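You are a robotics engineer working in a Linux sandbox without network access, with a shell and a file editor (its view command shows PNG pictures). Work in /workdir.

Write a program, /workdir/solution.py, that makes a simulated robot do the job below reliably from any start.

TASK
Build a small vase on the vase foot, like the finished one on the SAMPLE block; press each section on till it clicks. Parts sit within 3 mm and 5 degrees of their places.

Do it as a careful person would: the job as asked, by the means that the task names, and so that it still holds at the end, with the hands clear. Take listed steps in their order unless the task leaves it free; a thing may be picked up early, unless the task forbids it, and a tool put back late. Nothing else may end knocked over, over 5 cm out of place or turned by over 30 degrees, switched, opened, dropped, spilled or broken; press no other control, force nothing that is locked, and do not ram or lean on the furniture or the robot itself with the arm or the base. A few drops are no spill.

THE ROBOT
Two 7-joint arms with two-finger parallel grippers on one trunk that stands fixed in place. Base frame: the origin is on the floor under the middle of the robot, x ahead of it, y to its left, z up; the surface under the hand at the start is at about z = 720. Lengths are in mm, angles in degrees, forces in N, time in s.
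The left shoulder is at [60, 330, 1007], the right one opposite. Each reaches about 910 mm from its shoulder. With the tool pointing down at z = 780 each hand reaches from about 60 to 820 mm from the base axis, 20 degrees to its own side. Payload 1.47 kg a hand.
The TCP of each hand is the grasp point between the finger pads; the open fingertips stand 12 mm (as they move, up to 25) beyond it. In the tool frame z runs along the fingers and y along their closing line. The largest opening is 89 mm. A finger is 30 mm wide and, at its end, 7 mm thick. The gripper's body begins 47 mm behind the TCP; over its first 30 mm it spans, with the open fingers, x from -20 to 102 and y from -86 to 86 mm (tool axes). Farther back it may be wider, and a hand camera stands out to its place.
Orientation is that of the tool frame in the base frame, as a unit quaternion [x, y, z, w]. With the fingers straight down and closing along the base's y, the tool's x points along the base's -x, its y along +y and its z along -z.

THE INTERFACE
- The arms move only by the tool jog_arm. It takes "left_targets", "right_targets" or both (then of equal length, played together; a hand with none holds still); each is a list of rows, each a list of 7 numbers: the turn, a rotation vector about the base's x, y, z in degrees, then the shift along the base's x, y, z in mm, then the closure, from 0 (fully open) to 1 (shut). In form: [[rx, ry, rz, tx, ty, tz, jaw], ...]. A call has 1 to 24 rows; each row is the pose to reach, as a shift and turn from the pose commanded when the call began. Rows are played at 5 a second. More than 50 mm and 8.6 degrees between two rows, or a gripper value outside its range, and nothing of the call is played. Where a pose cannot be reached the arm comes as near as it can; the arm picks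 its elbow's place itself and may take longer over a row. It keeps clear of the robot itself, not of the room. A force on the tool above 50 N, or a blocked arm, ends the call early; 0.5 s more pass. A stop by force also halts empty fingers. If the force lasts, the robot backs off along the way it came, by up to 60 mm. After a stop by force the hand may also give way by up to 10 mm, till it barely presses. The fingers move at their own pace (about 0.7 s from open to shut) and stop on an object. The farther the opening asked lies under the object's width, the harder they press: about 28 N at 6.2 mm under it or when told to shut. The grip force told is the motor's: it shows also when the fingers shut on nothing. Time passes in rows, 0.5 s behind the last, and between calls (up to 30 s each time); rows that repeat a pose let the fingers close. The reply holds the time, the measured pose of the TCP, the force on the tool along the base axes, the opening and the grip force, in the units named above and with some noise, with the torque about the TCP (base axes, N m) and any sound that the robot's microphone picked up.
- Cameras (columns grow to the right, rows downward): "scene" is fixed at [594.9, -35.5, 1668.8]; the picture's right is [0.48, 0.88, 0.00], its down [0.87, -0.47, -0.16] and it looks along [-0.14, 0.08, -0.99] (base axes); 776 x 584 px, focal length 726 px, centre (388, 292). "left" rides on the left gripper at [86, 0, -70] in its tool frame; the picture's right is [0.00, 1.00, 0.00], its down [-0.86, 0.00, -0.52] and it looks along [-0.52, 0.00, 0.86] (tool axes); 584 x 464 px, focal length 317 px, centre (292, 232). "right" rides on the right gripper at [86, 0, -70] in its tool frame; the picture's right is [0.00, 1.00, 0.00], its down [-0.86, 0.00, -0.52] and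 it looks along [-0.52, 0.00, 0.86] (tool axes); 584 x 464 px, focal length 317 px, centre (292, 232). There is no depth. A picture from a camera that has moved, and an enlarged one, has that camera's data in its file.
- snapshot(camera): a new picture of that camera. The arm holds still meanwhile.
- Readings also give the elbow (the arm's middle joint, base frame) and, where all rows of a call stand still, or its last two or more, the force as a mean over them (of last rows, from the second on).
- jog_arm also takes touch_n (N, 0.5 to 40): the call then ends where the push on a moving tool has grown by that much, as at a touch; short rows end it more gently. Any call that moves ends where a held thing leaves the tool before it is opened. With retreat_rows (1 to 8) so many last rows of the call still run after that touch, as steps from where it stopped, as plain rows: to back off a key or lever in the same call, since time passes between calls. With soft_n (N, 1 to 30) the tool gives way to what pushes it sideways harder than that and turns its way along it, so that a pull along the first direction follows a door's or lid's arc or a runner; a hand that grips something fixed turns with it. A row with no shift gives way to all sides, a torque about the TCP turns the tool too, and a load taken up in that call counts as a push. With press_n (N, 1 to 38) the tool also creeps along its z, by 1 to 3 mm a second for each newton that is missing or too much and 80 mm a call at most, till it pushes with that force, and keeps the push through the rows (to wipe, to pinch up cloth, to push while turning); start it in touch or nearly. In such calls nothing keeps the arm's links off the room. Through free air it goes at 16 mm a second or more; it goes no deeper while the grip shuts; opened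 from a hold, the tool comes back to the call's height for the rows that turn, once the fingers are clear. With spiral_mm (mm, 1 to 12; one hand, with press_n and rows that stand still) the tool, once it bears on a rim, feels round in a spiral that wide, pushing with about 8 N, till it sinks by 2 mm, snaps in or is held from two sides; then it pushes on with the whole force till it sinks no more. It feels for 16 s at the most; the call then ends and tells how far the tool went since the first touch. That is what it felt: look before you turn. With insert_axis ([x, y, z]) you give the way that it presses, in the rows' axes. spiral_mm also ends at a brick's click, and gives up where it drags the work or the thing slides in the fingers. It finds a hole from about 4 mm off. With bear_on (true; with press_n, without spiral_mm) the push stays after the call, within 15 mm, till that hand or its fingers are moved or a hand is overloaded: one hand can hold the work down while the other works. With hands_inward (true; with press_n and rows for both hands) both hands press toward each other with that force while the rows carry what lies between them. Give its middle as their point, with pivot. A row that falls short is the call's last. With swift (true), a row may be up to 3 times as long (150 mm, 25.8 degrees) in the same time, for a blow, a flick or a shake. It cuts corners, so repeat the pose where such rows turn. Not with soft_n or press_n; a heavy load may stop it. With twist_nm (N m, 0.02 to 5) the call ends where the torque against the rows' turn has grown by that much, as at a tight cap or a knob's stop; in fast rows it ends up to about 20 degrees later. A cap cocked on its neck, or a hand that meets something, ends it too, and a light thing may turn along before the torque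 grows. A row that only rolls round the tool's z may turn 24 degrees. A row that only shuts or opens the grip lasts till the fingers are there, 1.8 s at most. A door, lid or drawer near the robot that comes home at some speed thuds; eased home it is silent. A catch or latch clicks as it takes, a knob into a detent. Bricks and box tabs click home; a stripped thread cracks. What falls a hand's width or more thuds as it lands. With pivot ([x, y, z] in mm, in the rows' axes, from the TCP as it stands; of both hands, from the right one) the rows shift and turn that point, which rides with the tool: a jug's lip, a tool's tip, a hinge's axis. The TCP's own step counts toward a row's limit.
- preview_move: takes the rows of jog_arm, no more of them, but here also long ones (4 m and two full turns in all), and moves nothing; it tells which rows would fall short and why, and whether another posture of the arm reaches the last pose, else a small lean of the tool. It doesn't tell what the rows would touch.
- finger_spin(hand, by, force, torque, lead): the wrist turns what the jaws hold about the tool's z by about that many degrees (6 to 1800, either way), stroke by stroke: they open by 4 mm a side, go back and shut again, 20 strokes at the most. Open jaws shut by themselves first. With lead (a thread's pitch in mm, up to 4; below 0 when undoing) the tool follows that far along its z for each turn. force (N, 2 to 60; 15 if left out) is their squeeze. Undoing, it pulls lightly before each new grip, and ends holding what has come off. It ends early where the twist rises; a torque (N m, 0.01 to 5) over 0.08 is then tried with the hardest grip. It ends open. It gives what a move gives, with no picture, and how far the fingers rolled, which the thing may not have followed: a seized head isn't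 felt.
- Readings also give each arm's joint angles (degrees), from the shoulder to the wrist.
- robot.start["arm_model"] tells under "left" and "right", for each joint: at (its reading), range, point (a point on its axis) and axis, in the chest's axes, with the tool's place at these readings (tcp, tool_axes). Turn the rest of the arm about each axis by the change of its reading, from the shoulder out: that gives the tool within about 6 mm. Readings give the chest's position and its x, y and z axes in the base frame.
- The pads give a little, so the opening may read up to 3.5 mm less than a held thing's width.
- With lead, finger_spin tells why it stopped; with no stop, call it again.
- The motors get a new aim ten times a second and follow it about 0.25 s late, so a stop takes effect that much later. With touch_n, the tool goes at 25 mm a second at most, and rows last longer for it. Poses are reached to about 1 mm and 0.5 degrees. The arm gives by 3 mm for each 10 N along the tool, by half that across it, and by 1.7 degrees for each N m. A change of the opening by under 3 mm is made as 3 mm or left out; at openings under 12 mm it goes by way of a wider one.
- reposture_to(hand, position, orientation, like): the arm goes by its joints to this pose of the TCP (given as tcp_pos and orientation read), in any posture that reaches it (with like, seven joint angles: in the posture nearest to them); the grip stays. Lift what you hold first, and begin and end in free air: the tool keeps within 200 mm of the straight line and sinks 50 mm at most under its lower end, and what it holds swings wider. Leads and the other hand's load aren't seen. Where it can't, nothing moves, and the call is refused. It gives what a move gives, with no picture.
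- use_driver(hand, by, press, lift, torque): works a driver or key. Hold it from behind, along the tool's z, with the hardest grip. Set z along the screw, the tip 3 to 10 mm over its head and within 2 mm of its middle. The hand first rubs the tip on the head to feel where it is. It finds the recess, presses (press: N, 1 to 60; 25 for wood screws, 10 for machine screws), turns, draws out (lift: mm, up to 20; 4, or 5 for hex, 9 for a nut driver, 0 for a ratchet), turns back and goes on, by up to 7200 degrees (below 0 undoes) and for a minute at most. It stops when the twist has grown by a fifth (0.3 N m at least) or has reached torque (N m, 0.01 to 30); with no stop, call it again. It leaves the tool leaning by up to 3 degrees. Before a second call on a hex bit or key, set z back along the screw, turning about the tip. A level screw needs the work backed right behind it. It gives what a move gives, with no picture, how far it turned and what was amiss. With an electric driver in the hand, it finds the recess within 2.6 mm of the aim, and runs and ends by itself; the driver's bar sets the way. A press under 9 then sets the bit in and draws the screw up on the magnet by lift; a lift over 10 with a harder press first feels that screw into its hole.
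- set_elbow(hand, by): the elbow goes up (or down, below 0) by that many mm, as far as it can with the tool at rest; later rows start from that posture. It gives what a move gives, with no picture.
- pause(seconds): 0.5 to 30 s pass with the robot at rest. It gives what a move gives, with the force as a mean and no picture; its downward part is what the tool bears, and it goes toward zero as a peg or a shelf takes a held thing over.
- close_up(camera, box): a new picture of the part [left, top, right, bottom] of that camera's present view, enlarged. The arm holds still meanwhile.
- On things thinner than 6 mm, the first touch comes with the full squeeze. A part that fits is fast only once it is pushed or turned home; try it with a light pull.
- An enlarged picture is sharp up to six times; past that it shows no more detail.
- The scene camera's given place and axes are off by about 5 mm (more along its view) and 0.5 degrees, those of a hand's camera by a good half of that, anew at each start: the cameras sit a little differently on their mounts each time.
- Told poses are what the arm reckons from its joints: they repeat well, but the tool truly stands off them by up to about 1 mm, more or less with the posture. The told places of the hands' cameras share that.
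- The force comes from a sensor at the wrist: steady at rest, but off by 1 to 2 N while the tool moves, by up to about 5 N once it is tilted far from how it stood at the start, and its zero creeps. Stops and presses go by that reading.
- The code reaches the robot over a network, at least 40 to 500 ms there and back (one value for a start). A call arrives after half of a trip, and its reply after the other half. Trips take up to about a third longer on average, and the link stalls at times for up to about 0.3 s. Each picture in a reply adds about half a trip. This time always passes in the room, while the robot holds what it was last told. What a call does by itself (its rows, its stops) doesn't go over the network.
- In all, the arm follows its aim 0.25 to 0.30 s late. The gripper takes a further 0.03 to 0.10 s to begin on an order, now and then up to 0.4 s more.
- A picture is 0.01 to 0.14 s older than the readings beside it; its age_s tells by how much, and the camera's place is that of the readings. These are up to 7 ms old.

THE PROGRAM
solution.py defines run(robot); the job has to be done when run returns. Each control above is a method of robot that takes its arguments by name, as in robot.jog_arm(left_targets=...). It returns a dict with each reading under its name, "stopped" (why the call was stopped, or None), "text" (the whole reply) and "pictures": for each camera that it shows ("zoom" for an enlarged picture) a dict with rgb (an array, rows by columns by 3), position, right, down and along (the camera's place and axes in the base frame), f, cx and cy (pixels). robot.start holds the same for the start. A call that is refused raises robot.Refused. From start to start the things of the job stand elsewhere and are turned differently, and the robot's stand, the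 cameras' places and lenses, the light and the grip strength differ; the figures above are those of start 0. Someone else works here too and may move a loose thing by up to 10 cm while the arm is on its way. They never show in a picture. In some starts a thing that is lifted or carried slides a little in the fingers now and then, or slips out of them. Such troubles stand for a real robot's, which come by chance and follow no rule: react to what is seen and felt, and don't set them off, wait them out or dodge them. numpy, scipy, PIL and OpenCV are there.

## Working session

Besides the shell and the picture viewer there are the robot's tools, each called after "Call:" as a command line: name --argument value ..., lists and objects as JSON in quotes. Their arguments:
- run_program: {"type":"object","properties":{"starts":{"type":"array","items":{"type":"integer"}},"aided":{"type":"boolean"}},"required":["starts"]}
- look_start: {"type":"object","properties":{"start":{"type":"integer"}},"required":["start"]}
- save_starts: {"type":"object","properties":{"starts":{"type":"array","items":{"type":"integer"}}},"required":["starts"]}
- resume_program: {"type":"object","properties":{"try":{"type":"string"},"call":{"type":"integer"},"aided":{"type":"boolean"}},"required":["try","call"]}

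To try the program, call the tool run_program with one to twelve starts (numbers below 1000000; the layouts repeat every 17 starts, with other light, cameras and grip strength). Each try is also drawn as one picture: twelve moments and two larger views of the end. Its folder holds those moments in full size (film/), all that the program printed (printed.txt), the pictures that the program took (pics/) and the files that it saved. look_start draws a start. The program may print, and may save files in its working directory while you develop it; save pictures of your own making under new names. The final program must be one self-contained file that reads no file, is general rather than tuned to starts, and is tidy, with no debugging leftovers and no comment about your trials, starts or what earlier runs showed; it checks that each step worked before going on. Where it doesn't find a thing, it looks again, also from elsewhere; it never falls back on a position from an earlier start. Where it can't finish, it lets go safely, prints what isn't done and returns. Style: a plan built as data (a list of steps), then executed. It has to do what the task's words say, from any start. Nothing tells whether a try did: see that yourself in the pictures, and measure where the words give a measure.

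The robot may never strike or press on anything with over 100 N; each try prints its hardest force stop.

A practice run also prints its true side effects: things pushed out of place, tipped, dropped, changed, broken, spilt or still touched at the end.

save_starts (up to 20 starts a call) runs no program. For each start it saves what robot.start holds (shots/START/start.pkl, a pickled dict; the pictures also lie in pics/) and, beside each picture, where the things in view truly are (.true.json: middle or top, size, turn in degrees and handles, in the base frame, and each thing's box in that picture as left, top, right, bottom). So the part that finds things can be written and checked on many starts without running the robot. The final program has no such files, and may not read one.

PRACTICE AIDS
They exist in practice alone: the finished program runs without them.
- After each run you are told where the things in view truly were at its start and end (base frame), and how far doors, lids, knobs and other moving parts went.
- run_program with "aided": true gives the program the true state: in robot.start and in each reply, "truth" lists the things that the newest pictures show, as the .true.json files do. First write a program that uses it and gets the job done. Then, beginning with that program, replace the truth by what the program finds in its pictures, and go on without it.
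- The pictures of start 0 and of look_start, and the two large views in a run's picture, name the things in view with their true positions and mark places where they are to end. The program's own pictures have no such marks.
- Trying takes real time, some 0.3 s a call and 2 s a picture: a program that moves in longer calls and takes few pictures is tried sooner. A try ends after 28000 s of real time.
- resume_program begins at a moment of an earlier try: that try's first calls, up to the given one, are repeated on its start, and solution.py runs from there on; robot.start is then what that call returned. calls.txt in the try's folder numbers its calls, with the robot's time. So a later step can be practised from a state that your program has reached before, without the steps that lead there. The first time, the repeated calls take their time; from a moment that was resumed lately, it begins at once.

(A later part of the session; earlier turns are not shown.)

Call:
run_program --starts '[0]' --aided true

```text
start 0: the program ran to its end; ended at 125 s after 76 calls; force stops 0; side effects: none; picture: runs/010_start0/film.png
truly, at the start (base frame, mm): vase foot middle [553.0, -65.0, 737.0], turned -129.0 degrees; lower belly cup middle [339.0, -127.0, 736.0], turned 4.0 degrees; belly ring middle [644.0, 28.0, 736.0], turned -171.0 degrees; shoulder ring middle [443.0, -190.0, 736.0], turned -16.0 degrees; neck cone middle [759.0, 55.0, 740.0], turned 25.0 degrees; neck collar middle [546.0, -196.0, 733.0], turned -120.0 degrees; neck bead middle [567.0, 176.0, 733.0], turned -70.0 degrees; throat tube middle [532.0, 6.0, 730.0], turned 103.0 degrees; fluted mouth middle [531.0, 85.0, 734.0], turned 49.0 degrees; small sample vase middle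 [679.0, -85.0, 857.0], turned -135.0 degrees; hammer middle [658.0, -276.0, 736.0], turned -127.0 degrees; sample block middle [679.0, -85.0, 734.0], turned -135.0 degrees; marker pen middle [757.0, -360.0, 729.0], turned -120.0 degrees
truly, at the end (base frame, mm): vase foot middle [553.0, -65.0, 737.0], turned -129.0 degrees; lower belly cup middle [553.0, -65.0, 762.0], turned 8.0 degrees; belly ring middle [644.0, 28.0, 736.0], turned -171.0 degrees; shoulder ring middle [443.0, -190.0, 736.0], turned -16.0 degrees; neck cone middle [759.0, 55.0, 740.0], turned 25.0 degrees; neck collar middle [546.0, -196.0, 733.0], turned -120.0 degrees; neck bead middle [567.0, 176.0, 733.0], turned -70.0 degrees; throat tube middle [532.0, 6.0, 730.0], turned 103.0 degrees; fluted mouth middle [531.0, 85.0, 734.0], turned 49.0 degrees
llar': (([ 544., -196.,  733.]), (0.0)), 'throat tube': (([529.,   4., 731.]), (89.0))} [550.39 -65.8  720.  ]
[59s c34] choose 0.64 ('left', ([ 338.4 , -128.78,  765.93,  -58.75,    0.  ]))
[70s c38] sight lower belly cup [ 337.43 -127.45  720.13] [-0.97  1.33  0.13] 0.52 #8
[71s c40] sight lower belly cup [ 337.71 -127.18  719.69] [ 0.29  0.27 -0.31] 0.6 #9
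[71s c40] both [ 337.56 -127.32  719.79] [0. 0. 1.] 0.5 0.55 TRUE [339.0, -127.0, 736.0] 0
[81s c46] seat [ 0.74 -0.48 -1.02] [ 0.  -0.1  0.3] stopped in row 12 (left hand): the force on the tool changed by as much as was asked; the commanded pose now lies on the row's line, as far along as the tool got
[82s c47] grip 49.6 50.0 [-0.16  0.02 -0.12] [0.3 0.6 2.9] 27.6
[87s c50] load [-0.74  0.11 -0.2 ] [0. 0. 0.] 0.18 0.54 49.6 #10
[87s c51] sight vase foot [552.42 -65.75 720.24] [2.03 0.05 0.24] 0.47 #11
[89s c53] load [-0.66  0.1  -0.2 ] [0. 0. 0.] 0.19 0.51 49.6 #12
[89s c54] sight vase foot [552.49 -65.82 719.86] [ 0.11 -0.09 -0.14] 0.5 #13
[89s c54] both [552.42 -65.73 719.74] [0. 0. 1.] 0.47 0.5 TRUE [553.0, -65.0, 737.0] 0
[97s c61] over [-0.13 -0.12  0.05] [ 0.2 -0.3 -0.6]
[102s c62] entered 6.65 [ 0.27 -0.22 -8.65] [0.3 0.  0.9] stopped in row 21 (left hand): the force on the tool changed by as much as was asked; the commanded pose now lies on the row's line, as far along as the tool got None
[102s c62] ===== press_home lower belly cup
[102s c62]   press [0. 0. 0.] [0.3 0.  0.9] None 49.6
[103s c63]   press [ 0.2 -0.2 -0.1] [0.7 0.3 3.4] None 49.6
[105s c64]   press [ 0.2 -0.3 -0.1] [-0.6  1.   6.5] None 49.6
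[106s c65]   press [ 0.4 -0.4 -0.2] [-1.7  2.4  9.5] None 49.6
[108s c66]   press [ 0.5 -0.5 -0.3] [-1.6  2.3 12. ] None 49.6
[109s c67]   press [ 0.9 -0.8 -0.6] [-3.1  3.2 16. ] None 49.6
[111s c68]   press [ 0.9 -0.8 -0.7] [-2.2  2.5 17.2] None 49.6
    !! c69 jog_arm snap None
[112s c69]   press [ 0.3 -0.1 -1.6] [-1.8  3.  20.1] snap 49.6
[114s c70] eased [-0.2  0.2 -1.3] [ 0.7 -0.2  0.9]
[117s c73] sight lower belly cup [551.76 -65.25 745.5 ] [-0.62  0.48 -0.3 ] 0.55 #14
[117s c73] ===== put_on belly ring
[124s c76] survey {'fluted mouth': (([528.,  83., 734.]), (0.0)), 'neck bead': (([563., 174., 733.]), (0.0)), 'neck cone': (([754.,  55., 740.]), (0.0)), 'belly ring': (([641.,  27., 736.]), (0.0)), 'shoulder ring': (([ 442., -190.,  736.]), (0.0)), 'neck collar': (([ 545., -196.,  733.]), (0.0)), 'throat tube': (([530.,   5., 731.]), (89.0))} None
trouble: not everything is in sight
```

```bash
cd /workdir && ls && wc -l src/*.py dev/*.py && cat src/10_head.py src/20_shapes.py
```

```text
data
dev
pics
runs
shots
solution.py
src
start0
v
    54 src/10_head.py
   193 src/20_shapes.py
   200 src/25_motion.py
   247 src/30_vision.py
   172 src/35_survey.py
   125 src/50_arm.py
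   124 src/60_grips.py
   294 src/70_skills.py
    64 dev/base.py
    16 dev/col.py
    21 dev/e1.py
    13 dev/e2.py
    18 dev/e3.py
    35 dev/e4.py
    26 dev/e5.py
    50 dev/e6.py
    19 dev/e7.py
    55 dev/geo.py
    31 dev/geo2.py
    20 dev/geo3.py
    50 dev/geo4.py
    17 dev/kin.py
    18 dev/lib.py
    33 dev/log.py
   295 dev/m.py
    22 dev/show3.py
    20 dev/t1.py
     8 dev/t2.py
    54 dev/t3.py
    12 dev/t4.py
  2306 total
"""Builds the small brass vase on its foot, section by section.

Lengths are in mm, angles in degrees, forces in N.  A hand pose is the array
(x, y, z, yaw, tilt): the camera side of the hand faces the azimuth `yaw`, the
fingers lean that way by `tilt`, and their closing line stays level.
"""
from copy import copy
from dataclasses import dataclass, field
from functools import cache, cached_property

import cv2
import numpy as np
from scipy import ndimage
from scipy.optimize import least_squares
from scipy.sparse.csgraph import dijkstra
from scipy.spatial import ConvexHull
from scipy.spatial.transform import Rotation

TABLE_Z = 720.0
UP = np.array([0.0, 0.0, 1.0])


class Trouble(Exception):
    """A step did not work out; the message says what was seen or felt."""


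def unit(v):
    return v / np.maximum(np.linalg.norm(v, axis=-1, keepdims=True), 1e-9)


def wrap(angle):
    return (angle + 180.0) % 360.0 - 180.0


def heading(yaw):
    """Level unit vector(s) at an azimuth."""
    a = np.radians(yaw)
    return np.stack([np.cos(a), np.sin(a), np.zeros_like(a)], -1)


def azimuth(v):
    return np.degrees(np.arctan2(v[..., 1], v[..., 0]))


def angle_between(a, b):
    return np.degrees(np.arccos(np.clip(np.sum(a * b, -1), -1.0, 1.0)))


def across(axis):
    """Two unit vectors square to an axis and to each other."""
    first = unit(np.cross(axis, UP if abs(axis[2]) < 0.9 else [0.0, 1.0, 0.0]))
    return first, np.cross(axis, first)


# ---------------------------------------------------------------------------
# The parts, as solids of revolution
# ---------------------------------------------------------------------------

SPIGOT_LENGTH = 8.0
FLUTED, SMOOTH, FAINT, PLAIN, SHARP = -1.0, 0.0, 0.4, 1.0, 2.0


class Shape:
    """A turned part.

    `outer` runs up its outside and `inner` down its inside, as rows of (radius, height, look), where
    the look tells how clearly that circle shows in a picture.
    """

    def __init__(self, name, outer, inner):
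        self.name = name
        rows = np.array([*outer, *inner], float)
        self.outline, self.looks = rows[:, :2], rows[:, 2]
        self.outer = self.outline[:len(outer)]
        self.outer_rows, self.inner_rows = rows[:len(outer)], rows[len(outer):]
        self.radius, self.height = self.outer.max(0)
        self.seat, self.spigot = self.height - SPIGOT_LENGTH, self.outer[-2, 0]
        sides = np.roll(self.outline, -1, 0) - self.outline
        self.normals = unit(np.stack([sides[:, 1], -sides[:, 0]], 1))
        solid = np.zeros((int(self.height * 10) + 21, int(self.radius * 10) + 21), np.uint8)
        cv2.fillPoly(solid, [np.round(self.outline * 10 + [0, 10]).astype(np.int32)], 1)
        self.solid = cv2.erode(solid, np.ones((5, 5), np.uint8)).astype(bool)

    @cached_property
    def rests(self):
        """The ways it can rest on a table, upright first: (elevation of its axis, height of its middle)."""
        rows, columns = np.nonzero(self.solid)
        weight_at = np.array([0.0, np.average(rows / 10 - 1, weights=columns)])
        outside = np.concatenate([self.outer, self.outer * [-1, 1]])
        hull = outside[ConvexHull(outside).vertices]
        rests = []
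        for low, high in zip(hull, np.roll(hull, -1, 0)):
            side = unit(high - low)
            normal = np.array([side[1], -side[0]])
            if normal[0] > -0.01 and (low - weight_at) @ side < 0.5 and (high - weight_at) @ side > -0.5:
                rests.append((np.degrees(np.arcsin(-normal[1])), (low - [0, self.height / 2]) @ normal))
        return sorted(rests, reverse=True)

    def hides(self, points, eye):
        """Which points the part hides from the eye; all are in the part's frame."""
        steps = np.arange(0.6, min(2 * self.radius + self.height, 140), 0.7, dtype=np.float32)
        rays = points[:, None].astype(np.float32) + unit(eye - points)[:, None].astype(np.float32) * steps[:, None]
        rows = np.clip(rays[..., 2] * 10 + 10.5, 0, self.solid.shape[0] - 1).astype(int)
        columns = np.clip(np.hypot(rays[..., 0], rays[..., 1]) * 10 + 0.5, 0, self.solid.shape[1] - 1).astype(int)
        return self.solid[rows, columns].any(1)

    def edges(self, eye, spacing):
        """The creases and contours seen from the eye, in the part's frame: (points, tangents, weights)."""
        reach, bearing = np.hypot(eye[0], eye[1]), np.arctan2(eye[1], eye[0])
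        rows = []
        for k, (r, z) in enumerate(self.outline):
            if r > 0 and self.looks[k] != FLUTED:
                turn = np.linspace(0, 2 * np.pi, int(2 * np.pi * r / spacing) + 1)[:-1]
                below, above = (n[0] * (reach * np.cos(turn - bearing) - r) + n[1] * (eye[2] - z) > 0
                                for n in (self.normals[k - 1], self.normals[k]))
                contour = (below != above) & (k < len(self.outer))
                weight = np.maximum(self.looks[k] * (below | above), PLAIN * contour)
                rows.append(np.broadcast_arrays(turn, r, z, 0.0, 1.0, 0.0, weight, k))
        for k, (low, high) in enumerate(zip(self.outer, self.outer[1:])):
            n = self.normals[k]
            excess = low[0] * n[0] - n[1] * (eye[2] - low[1])
            if abs(excess) < abs(n[0] * reach) and self.looks[k + 1] != FLUTED:
                count = max(round(np.linalg.norm(high - low) / spacing), 1)
                share = (np.arange(count) + 0.5) / count
                r, z = (low + (high - low) * share[:, None]).T
                for turn in bearing + np.arccos(excess / (n[0] * reach)) * np.array([-1, 1]):
                    rows.append(np.broadcast_arrays(turn, r, z, -n[1], 0.0, n[0], PLAIN, k + share))
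        turn, r, z, outward, around, upward, weights, origin = np.concatenate(rows, 1)
        c, s = np.cos(turn), np.sin(turn)
        points = np.stack([r * c, r * s, z], 1)
        tangents = np.stack([outward * c - around * s, outward * s + around * c, upward], 1)
        seen = weights > 0
        seen[seen] = ~self.hides(points[seen], eye)
        self.origin = origin[seen]
        return points[seen], tangents[seen], weights[seen]


def section(name, body, spigot, inside):
    """A part whose body ends in a flat seat and a chamfered spigot of that radius."""
    seat = body[-1][1]
    top = seat + SPIGOT_LENGTH
    return Shape(name, body + [(spigot, seat, FAINT), (spigot, top - 1.25, FAINT), (spigot - 0.8, top, PLAIN)],
                 [(inside[0][0], top, SHARP)] + inside)


FOOT = section("vase foot",
               [(28.4, 0, PLAIN), (28.8, 5.2, FAINT), (27.1, 7.1, FAINT), (24.3, 10.4, SMOOTH), (18.6, 25.8, PLAIN)],
               15.85, [(13.74, 24.2, FAINT), (0, 24.2, SMOOTH), (0, 0, SMOOTH)])
CUP = section("lower belly cup",
              [(18.55, 0, PLAIN), (18.9, 5.9, SMOOTH), (22.2, 11, SMOOTH), (27.75, 23.05, PLAIN)],
              25.0, [(22.95, 16.8, PLAIN), (16.1, 8.6, PLAIN), (16.1, 0, PLAIN)])
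BELLY = section("belly ring",
                [(27.75, 0, PLAIN), (29.35, 8.3, SMOOTH), (29.4, 15.7, SMOOTH), (28.85, 23.7, PLAIN)],
                23.65, [(21.6, 14, SMOOTH), (25.35, 8.7, SMOOTH), (25.35, 0, PLAIN)])
SHOULDER = section("shoulder ring",
                   [(28.75, 0, PLAIN), (25.4, 10.4, SMOOTH), (20.55, 23.85, PLAIN)],
                   14.97, [(12.92, 22, PLAIN), (24.2, 8.7, FAINT), (24.2, 0, PLAIN)])
CONE = section("neck cone",
               [(20.5, 0, PLAIN), (15.5, 16, SMOOTH), (11.87, 32.6, PLAIN)],
               7.57, [(5.5, 18.5, SMOOTH), (15.3, 8.7, FAINT), (15.3, 0, PLAIN)])
COLLAR = section("neck collar",
                 [(11.93, 0, PLAIN), (10.1, 13.2, SMOOTH), (11.5, 14.1, SMOOTH), (11.65, 15.9, SMOOTH),
                  (11.13, 16.8, SMOOTH), (9.83, 17.55, PLAIN)],
                 7.24, [(5.1, 11.3, SMOOTH), (7.85, 8.7, FAINT), (7.85, 0, PLAIN)])
BEAD = section("neck bead",
               [(9.75, 0, PLAIN), (10.3, 1.4, SMOOTH), (11.75, 4.7, SMOOTH), (12.6, 8.7, SMOOTH),
                (11.7, 13.7, SMOOTH), (10.3, 16.5, SMOOTH), (9.55, 17.75, PLAIN)],
               6.8, [(4.75, 12, SMOOTH), (7.55, 8.7, FAINT), (7.55, 0, PLAIN)])
THROAT = section("throat tube",
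                 [(9.1, 0, PLAIN), (10.35, 1.1, SMOOTH), (10.6, 2.05, SMOOTH), (10.2, 2.7, SMOOTH),
                  (8.8, 3.4, FAINT), (9.27, 13, SMOOTH), (10.8, 22.65, PLAIN)],
                 8.15, [(6.25, 9.5, SMOOTH), (7.1, 8.7, SMOOTH), (7.1, 0, PLAIN)])
MOUTH = Shape("fluted mouth",
              [(10.76, 0, PLAIN), (12.25, 8, SMOOTH), (14.8, 16, SMOOTH), (19, 22, FLUTED), (25, 27, FLUTED)],
              [(19, 23, FLUTED), (14.2, 16.5, FLUTED), (11.86, 11.45, SHARP), (8.45, 8.8, SHARP), (8.7, 0, PLAIN)])
SECTIONS = [FOOT, CUP, BELLY, SHOULDER, CONE, COLLAR, BEAD, THROAT, MOUTH]
LEVELS = np.cumsum([0.0] + [shape.seat for shape in SECTIONS[:-1]])


@cache
def vase(count):
    """The shape of the first sections, pressed together."""
    top = count - 1
    outer = [SECTIONS[k].outer_rows[:None if k == top else -3] + [0, LEVELS[k], 0] for k in range(count)]
    inner = [SECTIONS[k].inner_rows[:-1 if k else None] * [1, 1, k == top] + [0, LEVELS[k], 0] for k in range(count)]
    return Shape("vase", np.concatenate(outer), np.concatenate(inner[::-1]))


@dataclass
class Part:
    """A shape somewhere: `base` is the middle of its underside and `axis` points to its top."""
    shape: Shape
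    base: np.ndarray
    axis: np.ndarray = field(default_factory=UP.copy)

    @property
    def frame(self):
        return np.stack([*across(self.axis), self.axis], 1)

    @property
    def middle(self):
        return self.at(self.shape.height / 2)

    @property
    def top(self):
        return self.at(self.shape.height)

    @property
    def lean(self):
        return angle_between(self.axis, UP)

    def at(self, height):
        return self.base + self.axis * height

    def moved(self, shift, turn=(0.0, 0.0, 0.0)):
        """The part shifted, and turned about its middle by a rotation vector."""
        axis = Rotation.from_rotvec(turn, degrees=True).apply(self.axis)
        return Part(self.shape, self.middle + shift - axis * self.shape.height / 2, axis)

    def skin(self):
        """Points all over the outside."""
        r, z = self.shape.outer.T[..., None, None]
        return (self.base + (r * heading(np.arange(0.0, 360, 15)) + z * UP) @ self.frame.T).reshape(-1, 3)

    def seen_from(self, position, axes):
        """The part in the frame of a tool; `carried_to` is the way back."""
        return Part(self.shape, (self.base - position) @ axes, self.axis @ axes)

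    def carried_to(self, position, axes):
        return Part(self.shape, position + axes @ self.base, axes @ self.axis)

    def column(self, margin=0.0):
        """The upright cylinder around it: (x, y, radius, top)."""
        skin = self.skin()
        return [*self.middle[:2], np.linalg.norm((skin - self.middle)[:, :2], axis=1).max() + margin, skin[:, 2].max()]

    def hides(self, points, eye):
        return self.shape.hides((points - self.base) @ self.frame, (eye - self.base) @ self.frame)


def resting(shape, place, rest, direction=0.0):
    """A part on the table with its middle over `place` and, unless upright, its top toward that azimuth."""
    elevation, height = rest
    axis = heading(direction) * np.cos(np.radians(elevation)) + UP * np.sin(np.radians(elevation))
    return Part(shape, np.array([*place[:2], TABLE_Z + height]) - axis * shape.height / 2, axis)
```

```bash
cd /workdir && cat src/25_motion.py src/30_vision.py
```

```text
# ---------------------------------------------------------------------------
# Reach, clearance and routes
# ---------------------------------------------------------------------------

SIDES = {"left": 1.0, "right": -1.0}
MAX_OPENING = 88.9
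PAD_HALF_WIDTH = 16.0
UPPER_ARM, FOREARM, FOREARM_CRANK = 297.7, 351.2, np.radians(12.75)
WRIST_OFFSET, TOOL_LENGTH = 76.0, 246.8
CLUTTER_TOP, TRAVEL_HEIGHT = TABLE_Z + 32.0, 52.0
MAP_CORNER, MAP_CELL, MAP_CELLS = np.array([-200.0, -900.0]), 3.0, (500, 600)


def shoulder_of(side):
    return np.array([60.0, 330.0 * SIDES[side], 1007.0])


def parking_pose(side):
    return np.array([120.0, 640.0 * SIDES[side], 1100.0, 79.0 * SIDES[side], 0.0])


def tool_axes(poses):
    """The tool's x, y and z as the columns of one matrix per pose."""
    out = heading(poses[..., 3])
    tilt = np.radians(poses[..., 4])[..., None]
    x = out * np.cos(tilt) + UP * np.sin(tilt)
    z = out * np.sin(tilt) - UP * np.cos(tilt)
    return np.stack([x, np.cross(z, x), z], -1)


def shifted(poses, by):
    out = np.array(poses, float)
    out[..., :3] += by
    return out


def finger_tip(opening):
    """How far the fingertips stand beyond the TCP; the linkage swings them out as they close."""
    return np.sqrt(55.0 ** 2 - (opening / 2 - 9.0) ** 2) - 29.74


def posture(side, poses):
    """The elbow-up posture at each pose: (strain, points along the links).

    The strain is 0 for an easy pose and passes 1 where a joint nears a limit or the wrist would flip.
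    """
    shoulder, axes = shoulder_of(side), tool_axes(poses)
    x, z = axes[..., 0], axes[..., 2]
    back = poses[:, :3] - TOOL_LENGTH * z
    outward = heading(azimuth(poses[:, :3] - shoulder))
    offset = unit(np.cross(z, np.cross(UP, outward)))
    for _ in range(6):
        wrist = back - WRIST_OFFSET * offset
        span = np.linalg.norm(wrist - shoulder, axis=1, keepdims=True)
        line = (wrist - shoulder) / span
        normal = unit(np.cross(UP, line))
        along = np.clip((UPPER_ARM ** 2 - FOREARM ** 2 + span ** 2) / (2 * span), -UPPER_ARM, UPPER_ARM)
        elbow = shoulder + line * along + np.cross(line, normal) * np.sqrt(UPPER_ARM ** 2 - along ** 2)
        bone = unit(wrist - elbow)
        forearm = bone * np.cos(FOREARM_CRANK) + np.cross(normal, bone) * np.sin(FOREARM_CRANK)
        offset = unit(forearm - z * np.sum(forearm * z, 1, keepdims=True))
    bend = angle_between(forearm, z)
    twist = angle_between(unit(np.cross(forearm, z)), normal)
    turn = poses[:, 3] - azimuth(outward)
    roll = np.degrees(np.arctan2(np.sum(np.cross(x, offset) * z, 1), np.sum(x * offset, 1)))
    roll = turn + wrap(roll - turn)
    beside = np.linalg.norm((wrist - shoulder)[:, :2], axis=1)
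    strain = np.max([(span[:, 0] - 590) / 50, (260 - beside) / 90, (35 - bend) / 23, (bend - 120) / 30,
                     (twist - 55) / 85, (np.abs(roll) - 80) / 125, np.zeros(len(poses))], 0)
    steps = np.linspace(0, 1, 8)[None, :, None]
    links = np.concatenate([back[:, None] + (wrist - back)[:, None] * steps[:, 3::3],
                            wrist[:, None] + (elbow - wrist)[:, None] * steps], 1)
    return strain, links


def hand_spheres(opening):
    """Rows of (x, y, z, radius) in the tool frame that enclose the hand, with room to spare."""
    tip, half = finger_tip(opening), opening / 2
    knuckle = np.interp(opening, [0, 27, 58, 89], [52, 65, 77, 86])
    knuckle_z = np.interp(opening, [0, 27, 58, 89], [-39, -44, -53, -66])
    rows = []
    for s in (-1, 1):
        rows += [(x, s * (half + 3.5), tip - z, 4.5) for x in (-12.5, -6, 0, 6, 12.5) for z in (4, 12, 22, 33)]
        rows += [(x, s * (half + 9), tip - z, 6) for x in (-5, 5) for z in (14, 24, 34)]
        rows += [(0, s * (half + 10), tip - 44, 17), (0, s * (knuckle - 8), knuckle_z, 17),
                 (0, s * (half + knuckle) / 2, (tip - 44 + knuckle_z) / 2, 17)]
    rows += [(x, y, -60, 20) for x in (-8, 18) for y in (-38, -13, 13, 38)]
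    rows += [(x, y, z, 32) for x in (-7, 11) for y in (-26, 0, 26) for z in (-90, -125)]
    rows += [(-43, y, z, 22) for y in (-7, 7) for z in (-92, -108)]
    rows += [(93, 0, -81, 26), (70, 0, -98, 14), (52, 0, -110, 14)]
    rows += [(0, 0, z, 56) for z in (-165, -205, -250)]
    return np.array(rows, float)


def map_cells(points):
    cells = np.clip(np.round((points[..., :2] - MAP_CORNER) / MAP_CELL), 0, np.array(MAP_CELLS) - 1).astype(int)
    return cells[..., 0], cells[..., 1]


@dataclass
class Obstacles:
    """Upright columns as rows of (x, y, radius, top), and a map of the distance to low clutter."""
    columns: np.ndarray
    clutter: np.ndarray

    def check(self, side, poses, spheres):
        """Per pose of a hand made of these spheres: (strain, least gap to anything, height over the table).

        The clutter is known less surely than the columns, so it narrows a gap but never shuts it.
        """
        strain, links = posture(side, poses)
        centres = poses[:, None, :3] + np.einsum("nij,kj->nki", tool_axes(poses), spheres[:, :3])
        centres = np.concatenate([centres, links], 1)
        radii = np.concatenate([spheres[:, 3], np.full(links.shape[1], 70.0)])

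        def gap_to(aside, top):
            above = centres[..., 2] - top
            apart = np.where((aside > 0) & (above > 0), np.hypot(aside, above), np.maximum(aside, above))
            return (apart - radii).min(1)

        gap = np.clip(gap_to(self.clutter[map_cells(centres)], CLUTTER_TOP), 0.5, 60)
        for x, y, radius, top in self.columns:
            gap = np.minimum(gap, gap_to(np.hypot(centres[..., 0] - x, centres[..., 1] - y) - radius, top))
        return strain, gap, (centres[..., 2] - radii).min(1) - TABLE_Z

    def cost(self, side, poses, spheres):
        """How awkward each pose is; infinite where it is out of reach or runs into something."""
        strain, gap, height = self.check(side, poses, spheres)
        cost = 3 * strain ** 2 + strain + (np.clip(25 - gap, 0, 25) / 12) ** 2
        return np.where((strain < 1) & (gap > 0) & (height > -2), cost, np.inf)


def between(start, goal, step, turn):
    """Poses from after `start` to `goal`, no more than `step` and `turn` apart."""
    change = goal - start
    count = max(np.linalg.norm(change[:3]) / step, np.linalg.norm(change[3:]) / turn, 1)
    return start + change * np.linspace(0, 1, int(np.ceil(count)) + 1)[1:, None]


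def way_points(side, start, goal, count, rng):
    """Poses scattered about the arc around the shoulder from start to goal, and above and behind both ends."""
    shoulder, ends = shoulder_of(side), np.array([start, goal])
    bearings = azimuth(ends[:, :3] - shoulder)
    polar = np.column_stack([np.linalg.norm((ends[:, :3] - shoulder)[:, :2], axis=1), bearings, ends[:, 2],
                             ends[:, 3] - bearings, ends[:, 4]])
    share = np.clip(rng.uniform(-0.25, 1.25, (count, 1)), 0, 1)
    share = np.where(rng.random((count, 1)) < 0.3, rng.random((count, 5)), share)
    wild = rng.random((count, 1)) ** 2
    points = polar[0] + share * (polar[1] - polar[0])
    points += wild * rng.normal([-70, 0, 0, 0, 0], [110, 12, 0, 50, 20], (count, 5))
    low = rng.random(count) < 0.6
    points[:, 2] = np.minimum(np.where(low, points[:, 2], ends[:, 2].min()) + rng.exponential(np.where(low, 25, 120)), 1100)
    points[:, 0] = np.minimum(points[:, 0], polar[:, 0].max() + 40)
    places = shoulder[:2] + points[:, :1] * heading(points[:, 1])[:, :2]
    near_ends = [shifted(end, way * length) for end in ends for way in (UP, -tool_axes(end)[:, 2])
                 for length in (15, 30, 60, 100, 160, 230)]
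    return np.vstack([near_ends, np.column_stack([places, points[:, 2], points[:, 3] + points[:, 1], points[:, 4]])])


def find_route(side, start, goal, spheres, obstacles, laden, rng):
    """The cheapest chain of straight moves from start to goal that is in reach and clear, or None.

    A laden hand stays low where it can.
    """
    ends = np.array([start, goal])
    end_strain, end_gap, end_height = obstacles.check(side, ends, spheres)

    def clear(poses):
        strain, gap, height = obstacles.check(side, poses, spheres)
        from_ends = np.linalg.norm(poses[:, None] - ends, axis=2)
        return ((strain <= max(1.0, end_strain.max() + 0.05))
                & (gap >= np.minimum(15.0, (end_gap - 1.5 + 0.1 * from_ends).min(1)))
                & (height >= np.minimum(TRAVEL_HEIGHT - 4, (end_height - 2.5 + 0.25 * from_ends).min(1))))

    if clear(between(start, goal, 8, 4)).all():
        return goal[None]
    for count in (200, 600):
        nodes = way_points(side, start, goal, 2 * count, rng)
        nodes = np.concatenate([ends, nodes[clear(nodes)][:count]])
        cost = np.linalg.norm(nodes[:, None] - nodes, axis=2)
        cost = 25 + cost * (1 + laden * np.maximum(nodes[:, None, 2] + nodes[:, 2] - 2 * ends[:, 2].min(), 0) / 200)
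        cost += np.maximum(cost - 350, 0)
        checked = set()
        for _ in range(600):
            distance, previous = dijkstra(cost, indices=0, return_predecessors=True)
            if not np.isfinite(distance[1]):
                break
            chain = [1]
            while chain[-1] != 0:
                chain.append(previous[chain[-1]])
            legs = [leg for leg in zip(chain[1:], chain) if leg not in checked]
            if not legs:
                return nodes[chain[-2::-1]]
            for a, b in legs:
                checked.add((a, b))
                if not clear(between(nodes[a], nodes[b], 12, 5)).all():
                    cost[a, b] = cost[b, a] = np.inf
    return None


# ---------------------------------------------------------------------------
# Finding parts in pictures by their edges
# ---------------------------------------------------------------------------

class View:
    """A picture, the camera's place (`eye`) and axes, and a point at the distance that matters."""

    def __init__(self, picture, eye, axes, focus):
        self.rgb = np.asarray(picture["rgb"], np.float32)
        self.f, self.centre = picture["f"], np.array([picture["cx"], picture["cy"]]) - 0.5
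        self.size = np.array(self.rgb.shape[1::-1])
        self.eye, self.axes = eye, axes
        self.scale = self.f / ((focus - eye) @ axes[:, 2])
        self.screens = []
        self.fields = {}

    def remounted(self, mount):
        """The view with its camera shifted and turned by `mount`, in the camera's own axes."""
        view = copy(self)
        view.eye = self.eye + self.axes @ mount[:3]
        view.axes = self.axes @ Rotation.from_rotvec(mount[3:], degrees=True).as_matrix()
        return view

    def project(self, points):
        seen = (points - self.eye) @ self.axes
        return self.centre + self.f * seen[..., :2] / seen[..., 2:]

    def cast(self, pixels, through, normal=UP):
        """Where the rays of pixels meet a plane."""
        rays = (pixels - self.centre) / self.f @ self.axes[:, :2].T + self.axes[:, 2]
        return self.eye + rays * ((through - self.eye) @ normal / (rays @ normal))[..., None]

    def shrunk(self, shrink):
        return cv2.resize(self.rgb, None, fx=shrink, fy=shrink, interpolation=cv2.INTER_AREA)

    def edge_field(self, shrink):
        """Per pixel of the shrunk picture: how clear an edge is there, as a vector at twice its normal's angle."""
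        if shrink not in self.fields:
            red, green, blue = cv2.split(np.log(self.shrunk(shrink) + 0.5 * self.rgb.mean()))
            image = cv2.GaussianBlur(cv2.merge([(red + green + blue) / 3, red + green - 2 * blue]), (0, 0), 1.1)
            gx, gy = cv2.Sobel(image, -1, 1, 0) / 8, cv2.Sobel(image, -1, 0, 1) / 8
            doubled = np.stack([(gx * gx - gy * gy).sum(2), 2 * (gx * gy).sum(2)], 2)
            doubled /= cv2.dilate((gx * gx + gy * gy).sum(2), np.ones((5, 5), np.uint8))[..., None] + 0.02 ** 2
            self.fields[shrink] = doubled - 0.7 * cv2.GaussianBlur(doubled, (0, 0), 4.0)
        return self.fields[shrink]

    @cached_property
    def tints(self):
        """How much redder and how much yellower than the table around it each pixel is."""
        red, green, blue = cv2.split(np.log(cv2.GaussianBlur(self.rgb, (0, 0), 1.0) + 12))
        tints = []
        for tint in (red - green, green - blue):
            coarse = cv2.resize(tint, None, fx=0.2 / self.scale, fy=0.2 / self.scale, interpolation=cv2.INTER_AREA)
            table = ndimage.median_filter(coarse, footprint=np.tile([[1, 0], [0, 0]], (20, 20)), mode="reflect")
            tints.append(tint - cv2.resize(table, tuple(self.size.tolist())))
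        return tints

    @cached_property
    def brass(self):
        red, yellow = self.tints
        return (yellow > 0.16) & (red < 0.45 * yellow + 0.01)

    @cached_property
    def wood(self):
        red, yellow = self.tints
        return (red > 0.13) & (red > 0.6 * yellow)

    @cached_property
    def brass_field(self):
        """1 on brass, 0 off it, and in between on glare next to it."""
        glare = (self.rgb[..., :2].min(2) > 235) & (ndimage.maximum_filter(self.brass, round(16 * self.scale)) > 0)
        return np.maximum(self.brass, 0.7 * glare).astype(np.float32)

    def edges_of(self, part, spacing=0.8):
        """The part's edges that show in this view: (points, normals in the picture, weights)."""
        frame = part.frame
        points, tangents, weights = part.shape.edges((self.eye - part.base) @ frame, spacing)
        points, tangents = part.base + points @ frame.T, tangents @ frame.T
        along = self.project(points + 0.01 * tangents) - self.project(points)
        weights = weights * np.minimum(np.linalg.norm(along, axis=1) / (0.01 * self.scale), 1)
        seen = (np.abs(self.project(points) - self.size / 2) < self.size / 2 - 3).all(1)
        for screen in self.screens:
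            seen[seen] = ~screen.hides(points[seen], self.eye)
        return points[seen], (unit(along) @ [[0, -1], [1, 0]])[seen], weights[seen]

    def edge_strength(self, pixels, normals, shrink):
        at = (pixels[..., ::-1] + 0.5) * shrink - 0.5
        field_, doubled = self.edge_field(shrink), doubled_angle(normals)
        return sum(ndimage.map_coordinates(field_[..., k], np.moveaxis(at, -1, 0), order=1) * doubled[..., k]
                   for k in range(2))

    def shrink_to(self, pixels_per_mm):
        return min(1.0, pixels_per_mm / self.scale)


def doubled_angle(normals):
    x, y = normals[..., 0], normals[..., 1]
    return np.stack([x * x - y * y, 2 * x * y], -1)


def covered(view, part, to_canvas=np.asarray, size=None):
    """The mask of a part's outline in a view, or on a canvas of that size."""
    rings = np.round(to_canvas(view.project(part.skin()))).astype(np.int32).reshape(len(part.shape.outer), -1, 2)
    mask = np.zeros((view.size if size is None else size)[::-1], np.uint8)
    for pair in zip(rings, rings[1:]):
        cv2.fillConvexPoly(mask, cv2.convexHull(np.concatenate(pair)), 1)
    return mask


def silhouette(view, part, to_canvas, size, rim):
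    """Weights that sum brass on a part's outside against brass in a band of width `rim` around it."""
    inside = covered(view, part, to_canvas, size)
    distance = cv2.distanceTransform(1 - inside, cv2.DIST_L2, 3)
    around = (distance > 1) & (distance <= rim)
    if part.shape.outer_rows[-1, 2] != FLUTED:
        cv2.fillConvexPoly(inside, np.round(to_canvas(view.project(part.skin()[-24:]))).astype(np.int32), 0)
    return inside / max(inside.sum(), 1) - around / max(around.sum(), 1)


def match(view, part, reach, alone=True, normal=UP):
    """Slides a part over the picture, in a plane and by up to `reach`: (score, the part where it fits best).

    Edges count, and for a part that is `alone` also its patch of brass.
    """
    shrink = view.shrink_to(2.5)
    points, normals, weights = view.edges_of(part, 1.0)
    if weights.sum() < 10:
        return 0.0, part
    rim, room = (int(length * view.scale * shrink) + 1 for length in (3.0, reach))
    outline = (view.project(part.skin()) + 0.5) * shrink - 0.5
    corner = np.floor(outline.min(0)) - rim
    size = (np.ceil(outline.max(0)) + rim + 1 - corner).astype(int)

    def to_canvas(pixels):
        return (pixels + 0.5) * shrink - 0.5 - corner

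    def scores(image, pattern):
        window = cv2.warpAffine(image, np.hstack([np.eye(2), (room - corner)[:, None]]),
                                tuple((size + 2 * room).tolist()), flags=cv2.INTER_NEAREST)
        return cv2.matchTemplate(window, pattern.astype(np.float32), cv2.TM_CCORR)

    pattern = np.zeros((*size[::-1], 2))
    cells = np.round(to_canvas(view.project(points))).astype(int)
    np.add.at(pattern, (cells[:, 1], cells[:, 0]), doubled_angle(normals) * weights[:, None] / weights.sum())
    score = scores(view.edge_field(shrink), pattern)
    if alone:
        brass = cv2.resize(view.brass_field, None, fx=shrink, fy=shrink, interpolation=cv2.INTER_AREA)
        score += 0.4 * scores(brass, silhouette(view, part, to_canvas, size, rim))
    _, score, _, best = cv2.minMaxLoc(score)
    place = view.cast(view.project(part.middle) + (np.array(best) - room) / shrink, part.middle, normal)
    return score, part.moved(place - part.middle)


def snap_edges(view, part, reach):
    """Pairs a part's edge points with the picture's edges nearby: (points, normals, pixels, weights in 1/mm)."""
    points, normals, weights = view.edges_of(part)
    pixels, shrink = view.project(points), view.shrink_to(min(3.0 / reach, 7.0))
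    offsets = np.linspace(-1, 1, 21) * max(reach * view.scale, 1.5)
    strength = view.edge_strength(pixels[:, None] + normals[:, None] * offsets[:, None], normals[:, None], shrink)
    best = (strength * (1 - 0.3 * np.linspace(-1, 1, 21) ** 2)).argmax(1)
    peak = strength[np.arange(len(best)), best]
    around = np.maximum(strength - 0.7 * peak[:, None], 0) * (np.abs(np.arange(21) - best[:, None]) < 5)
    offset = around @ offsets / (around.sum(1) + 1e-9)
    weights = np.sqrt(weights * np.clip(peak - 0.1, 0, 1) * (best > 0) * (best < 20)) / view.scale
    return points, normals, pixels + normals * offset[:, None], weights


def clarity(view, part):
    """How well the picture bears out a part's edges, from 0 to about 0.7."""
    points, normals, weights = view.edges_of(part)
    pixels = view.project(points)[:, None] + normals[:, None] * np.array([-0.6, 0, 0.6])[:, None]
    strength = view.edge_strength(pixels, normals[:, None], view.shrink_to(5.0)).max(1)
    return strength @ weights / (weights.sum() + 5)


def refine(views, parts, slack, reaches=(1.0, 0.6, 0.4), frame=np.eye(3)):
    """Fits one part to the edges in all views, given where it roughly shows in each.

    `slack` tells how far the first of these may be off: three shifts and three turns, along the columns of `frame`.
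    """
    start, change = parts[0], np.zeros(6)

    def placed(change):
        return start.moved(frame @ (change * slack)[:3], frame @ (change * slack)[3:])

    def misses(change):
        fitted, rows = placed(change), [0.3 * change]
        for view, part, (points, normals, pixels, weights) in zip(views, parts, pairs):
            points = points - part.middle
            points = fitted.middle + points + np.cross(np.cross(part.axis, fitted.axis), points)
            rows.append(np.sum((view.project(points) - pixels) * normals, 1) * weights)
        return np.concatenate(rows)

    for reach in reaches:
        pairs = [snap_edges(view, part, reach) for view, part in zip(views, parts)]
        change = least_squares(misses, change, loss="soft_l1", f_scale=0.1, max_nfev=10).x
        parts = [placed(change)] * len(views)
    return parts[0]


def fit_mount(views, parts, height):
    """From views of one upright part at that height, each fitted alone: (the camera's error on its mount, the part)."""
    pairs = [snap_edges(view, part, 0.4) for view, part in zip(views, parts)]
    start = np.array([0, 0, 0, 0, 0, 0, *np.median([part.base for part in parts], 0)[:2], height])

    def misses(guess):
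        return np.concatenate([
            np.sum((view.remounted(guess[:6]).project(points - part.base + guess[6:]) - pixels) * normals, 1)
            * weights * np.sqrt(100 / len(weights))
            for view, part, (points, normals, pixels, weights) in zip(views, parts, pairs)]
            + [(guess - start) / [3, 3, 3, 0.35, 0.35, 0.35, 20, 20, 0.4]])

    best = least_squares(misses, start).x
    return best[:6], Part(parts[0].shape, best[6:])


class Camera:
    """A camera that stands fixed."""

    def __init__(self, robot, name):
        self.robot, self.name = robot, name
        self.lens = robot.start["pictures"][name]

    def view_of(self, picture, focus):
        return View(picture, np.array(picture["position"], float), camera_axes(picture), focus)

    def foreseen(self, focus):
        """What the whole picture covers now, without taking one."""
        return self.view_of(self.lens, focus)

    def overview(self):
        picture = self.robot.snapshot(camera=self.name)["pictures"][self.name]
        return self.view_of(picture, self.foreseen(UP).cast(np.array([picture["cx"], picture["cy"]]), TABLE_Z * UP))

    def close_up(self, focus, span):
        """An enlarged picture, about `span` mm high around a point."""
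        whole = self.foreseen(focus)
        half = whole.size * np.clip(span * whole.scale / whole.size[1], 1 / 6, 1) / 2
        middle = np.clip(whole.project(focus), half, whole.size - half)
        box = np.round([*(middle - half), *(middle + half)]).astype(int).tolist()
        return self.view_of(self.robot.close_up(camera=self.name, box=box)["pictures"]["zoom"], focus)


def camera_axes(picture):
    return np.array([picture["right"], picture["down"], picture["along"]], float).T
```

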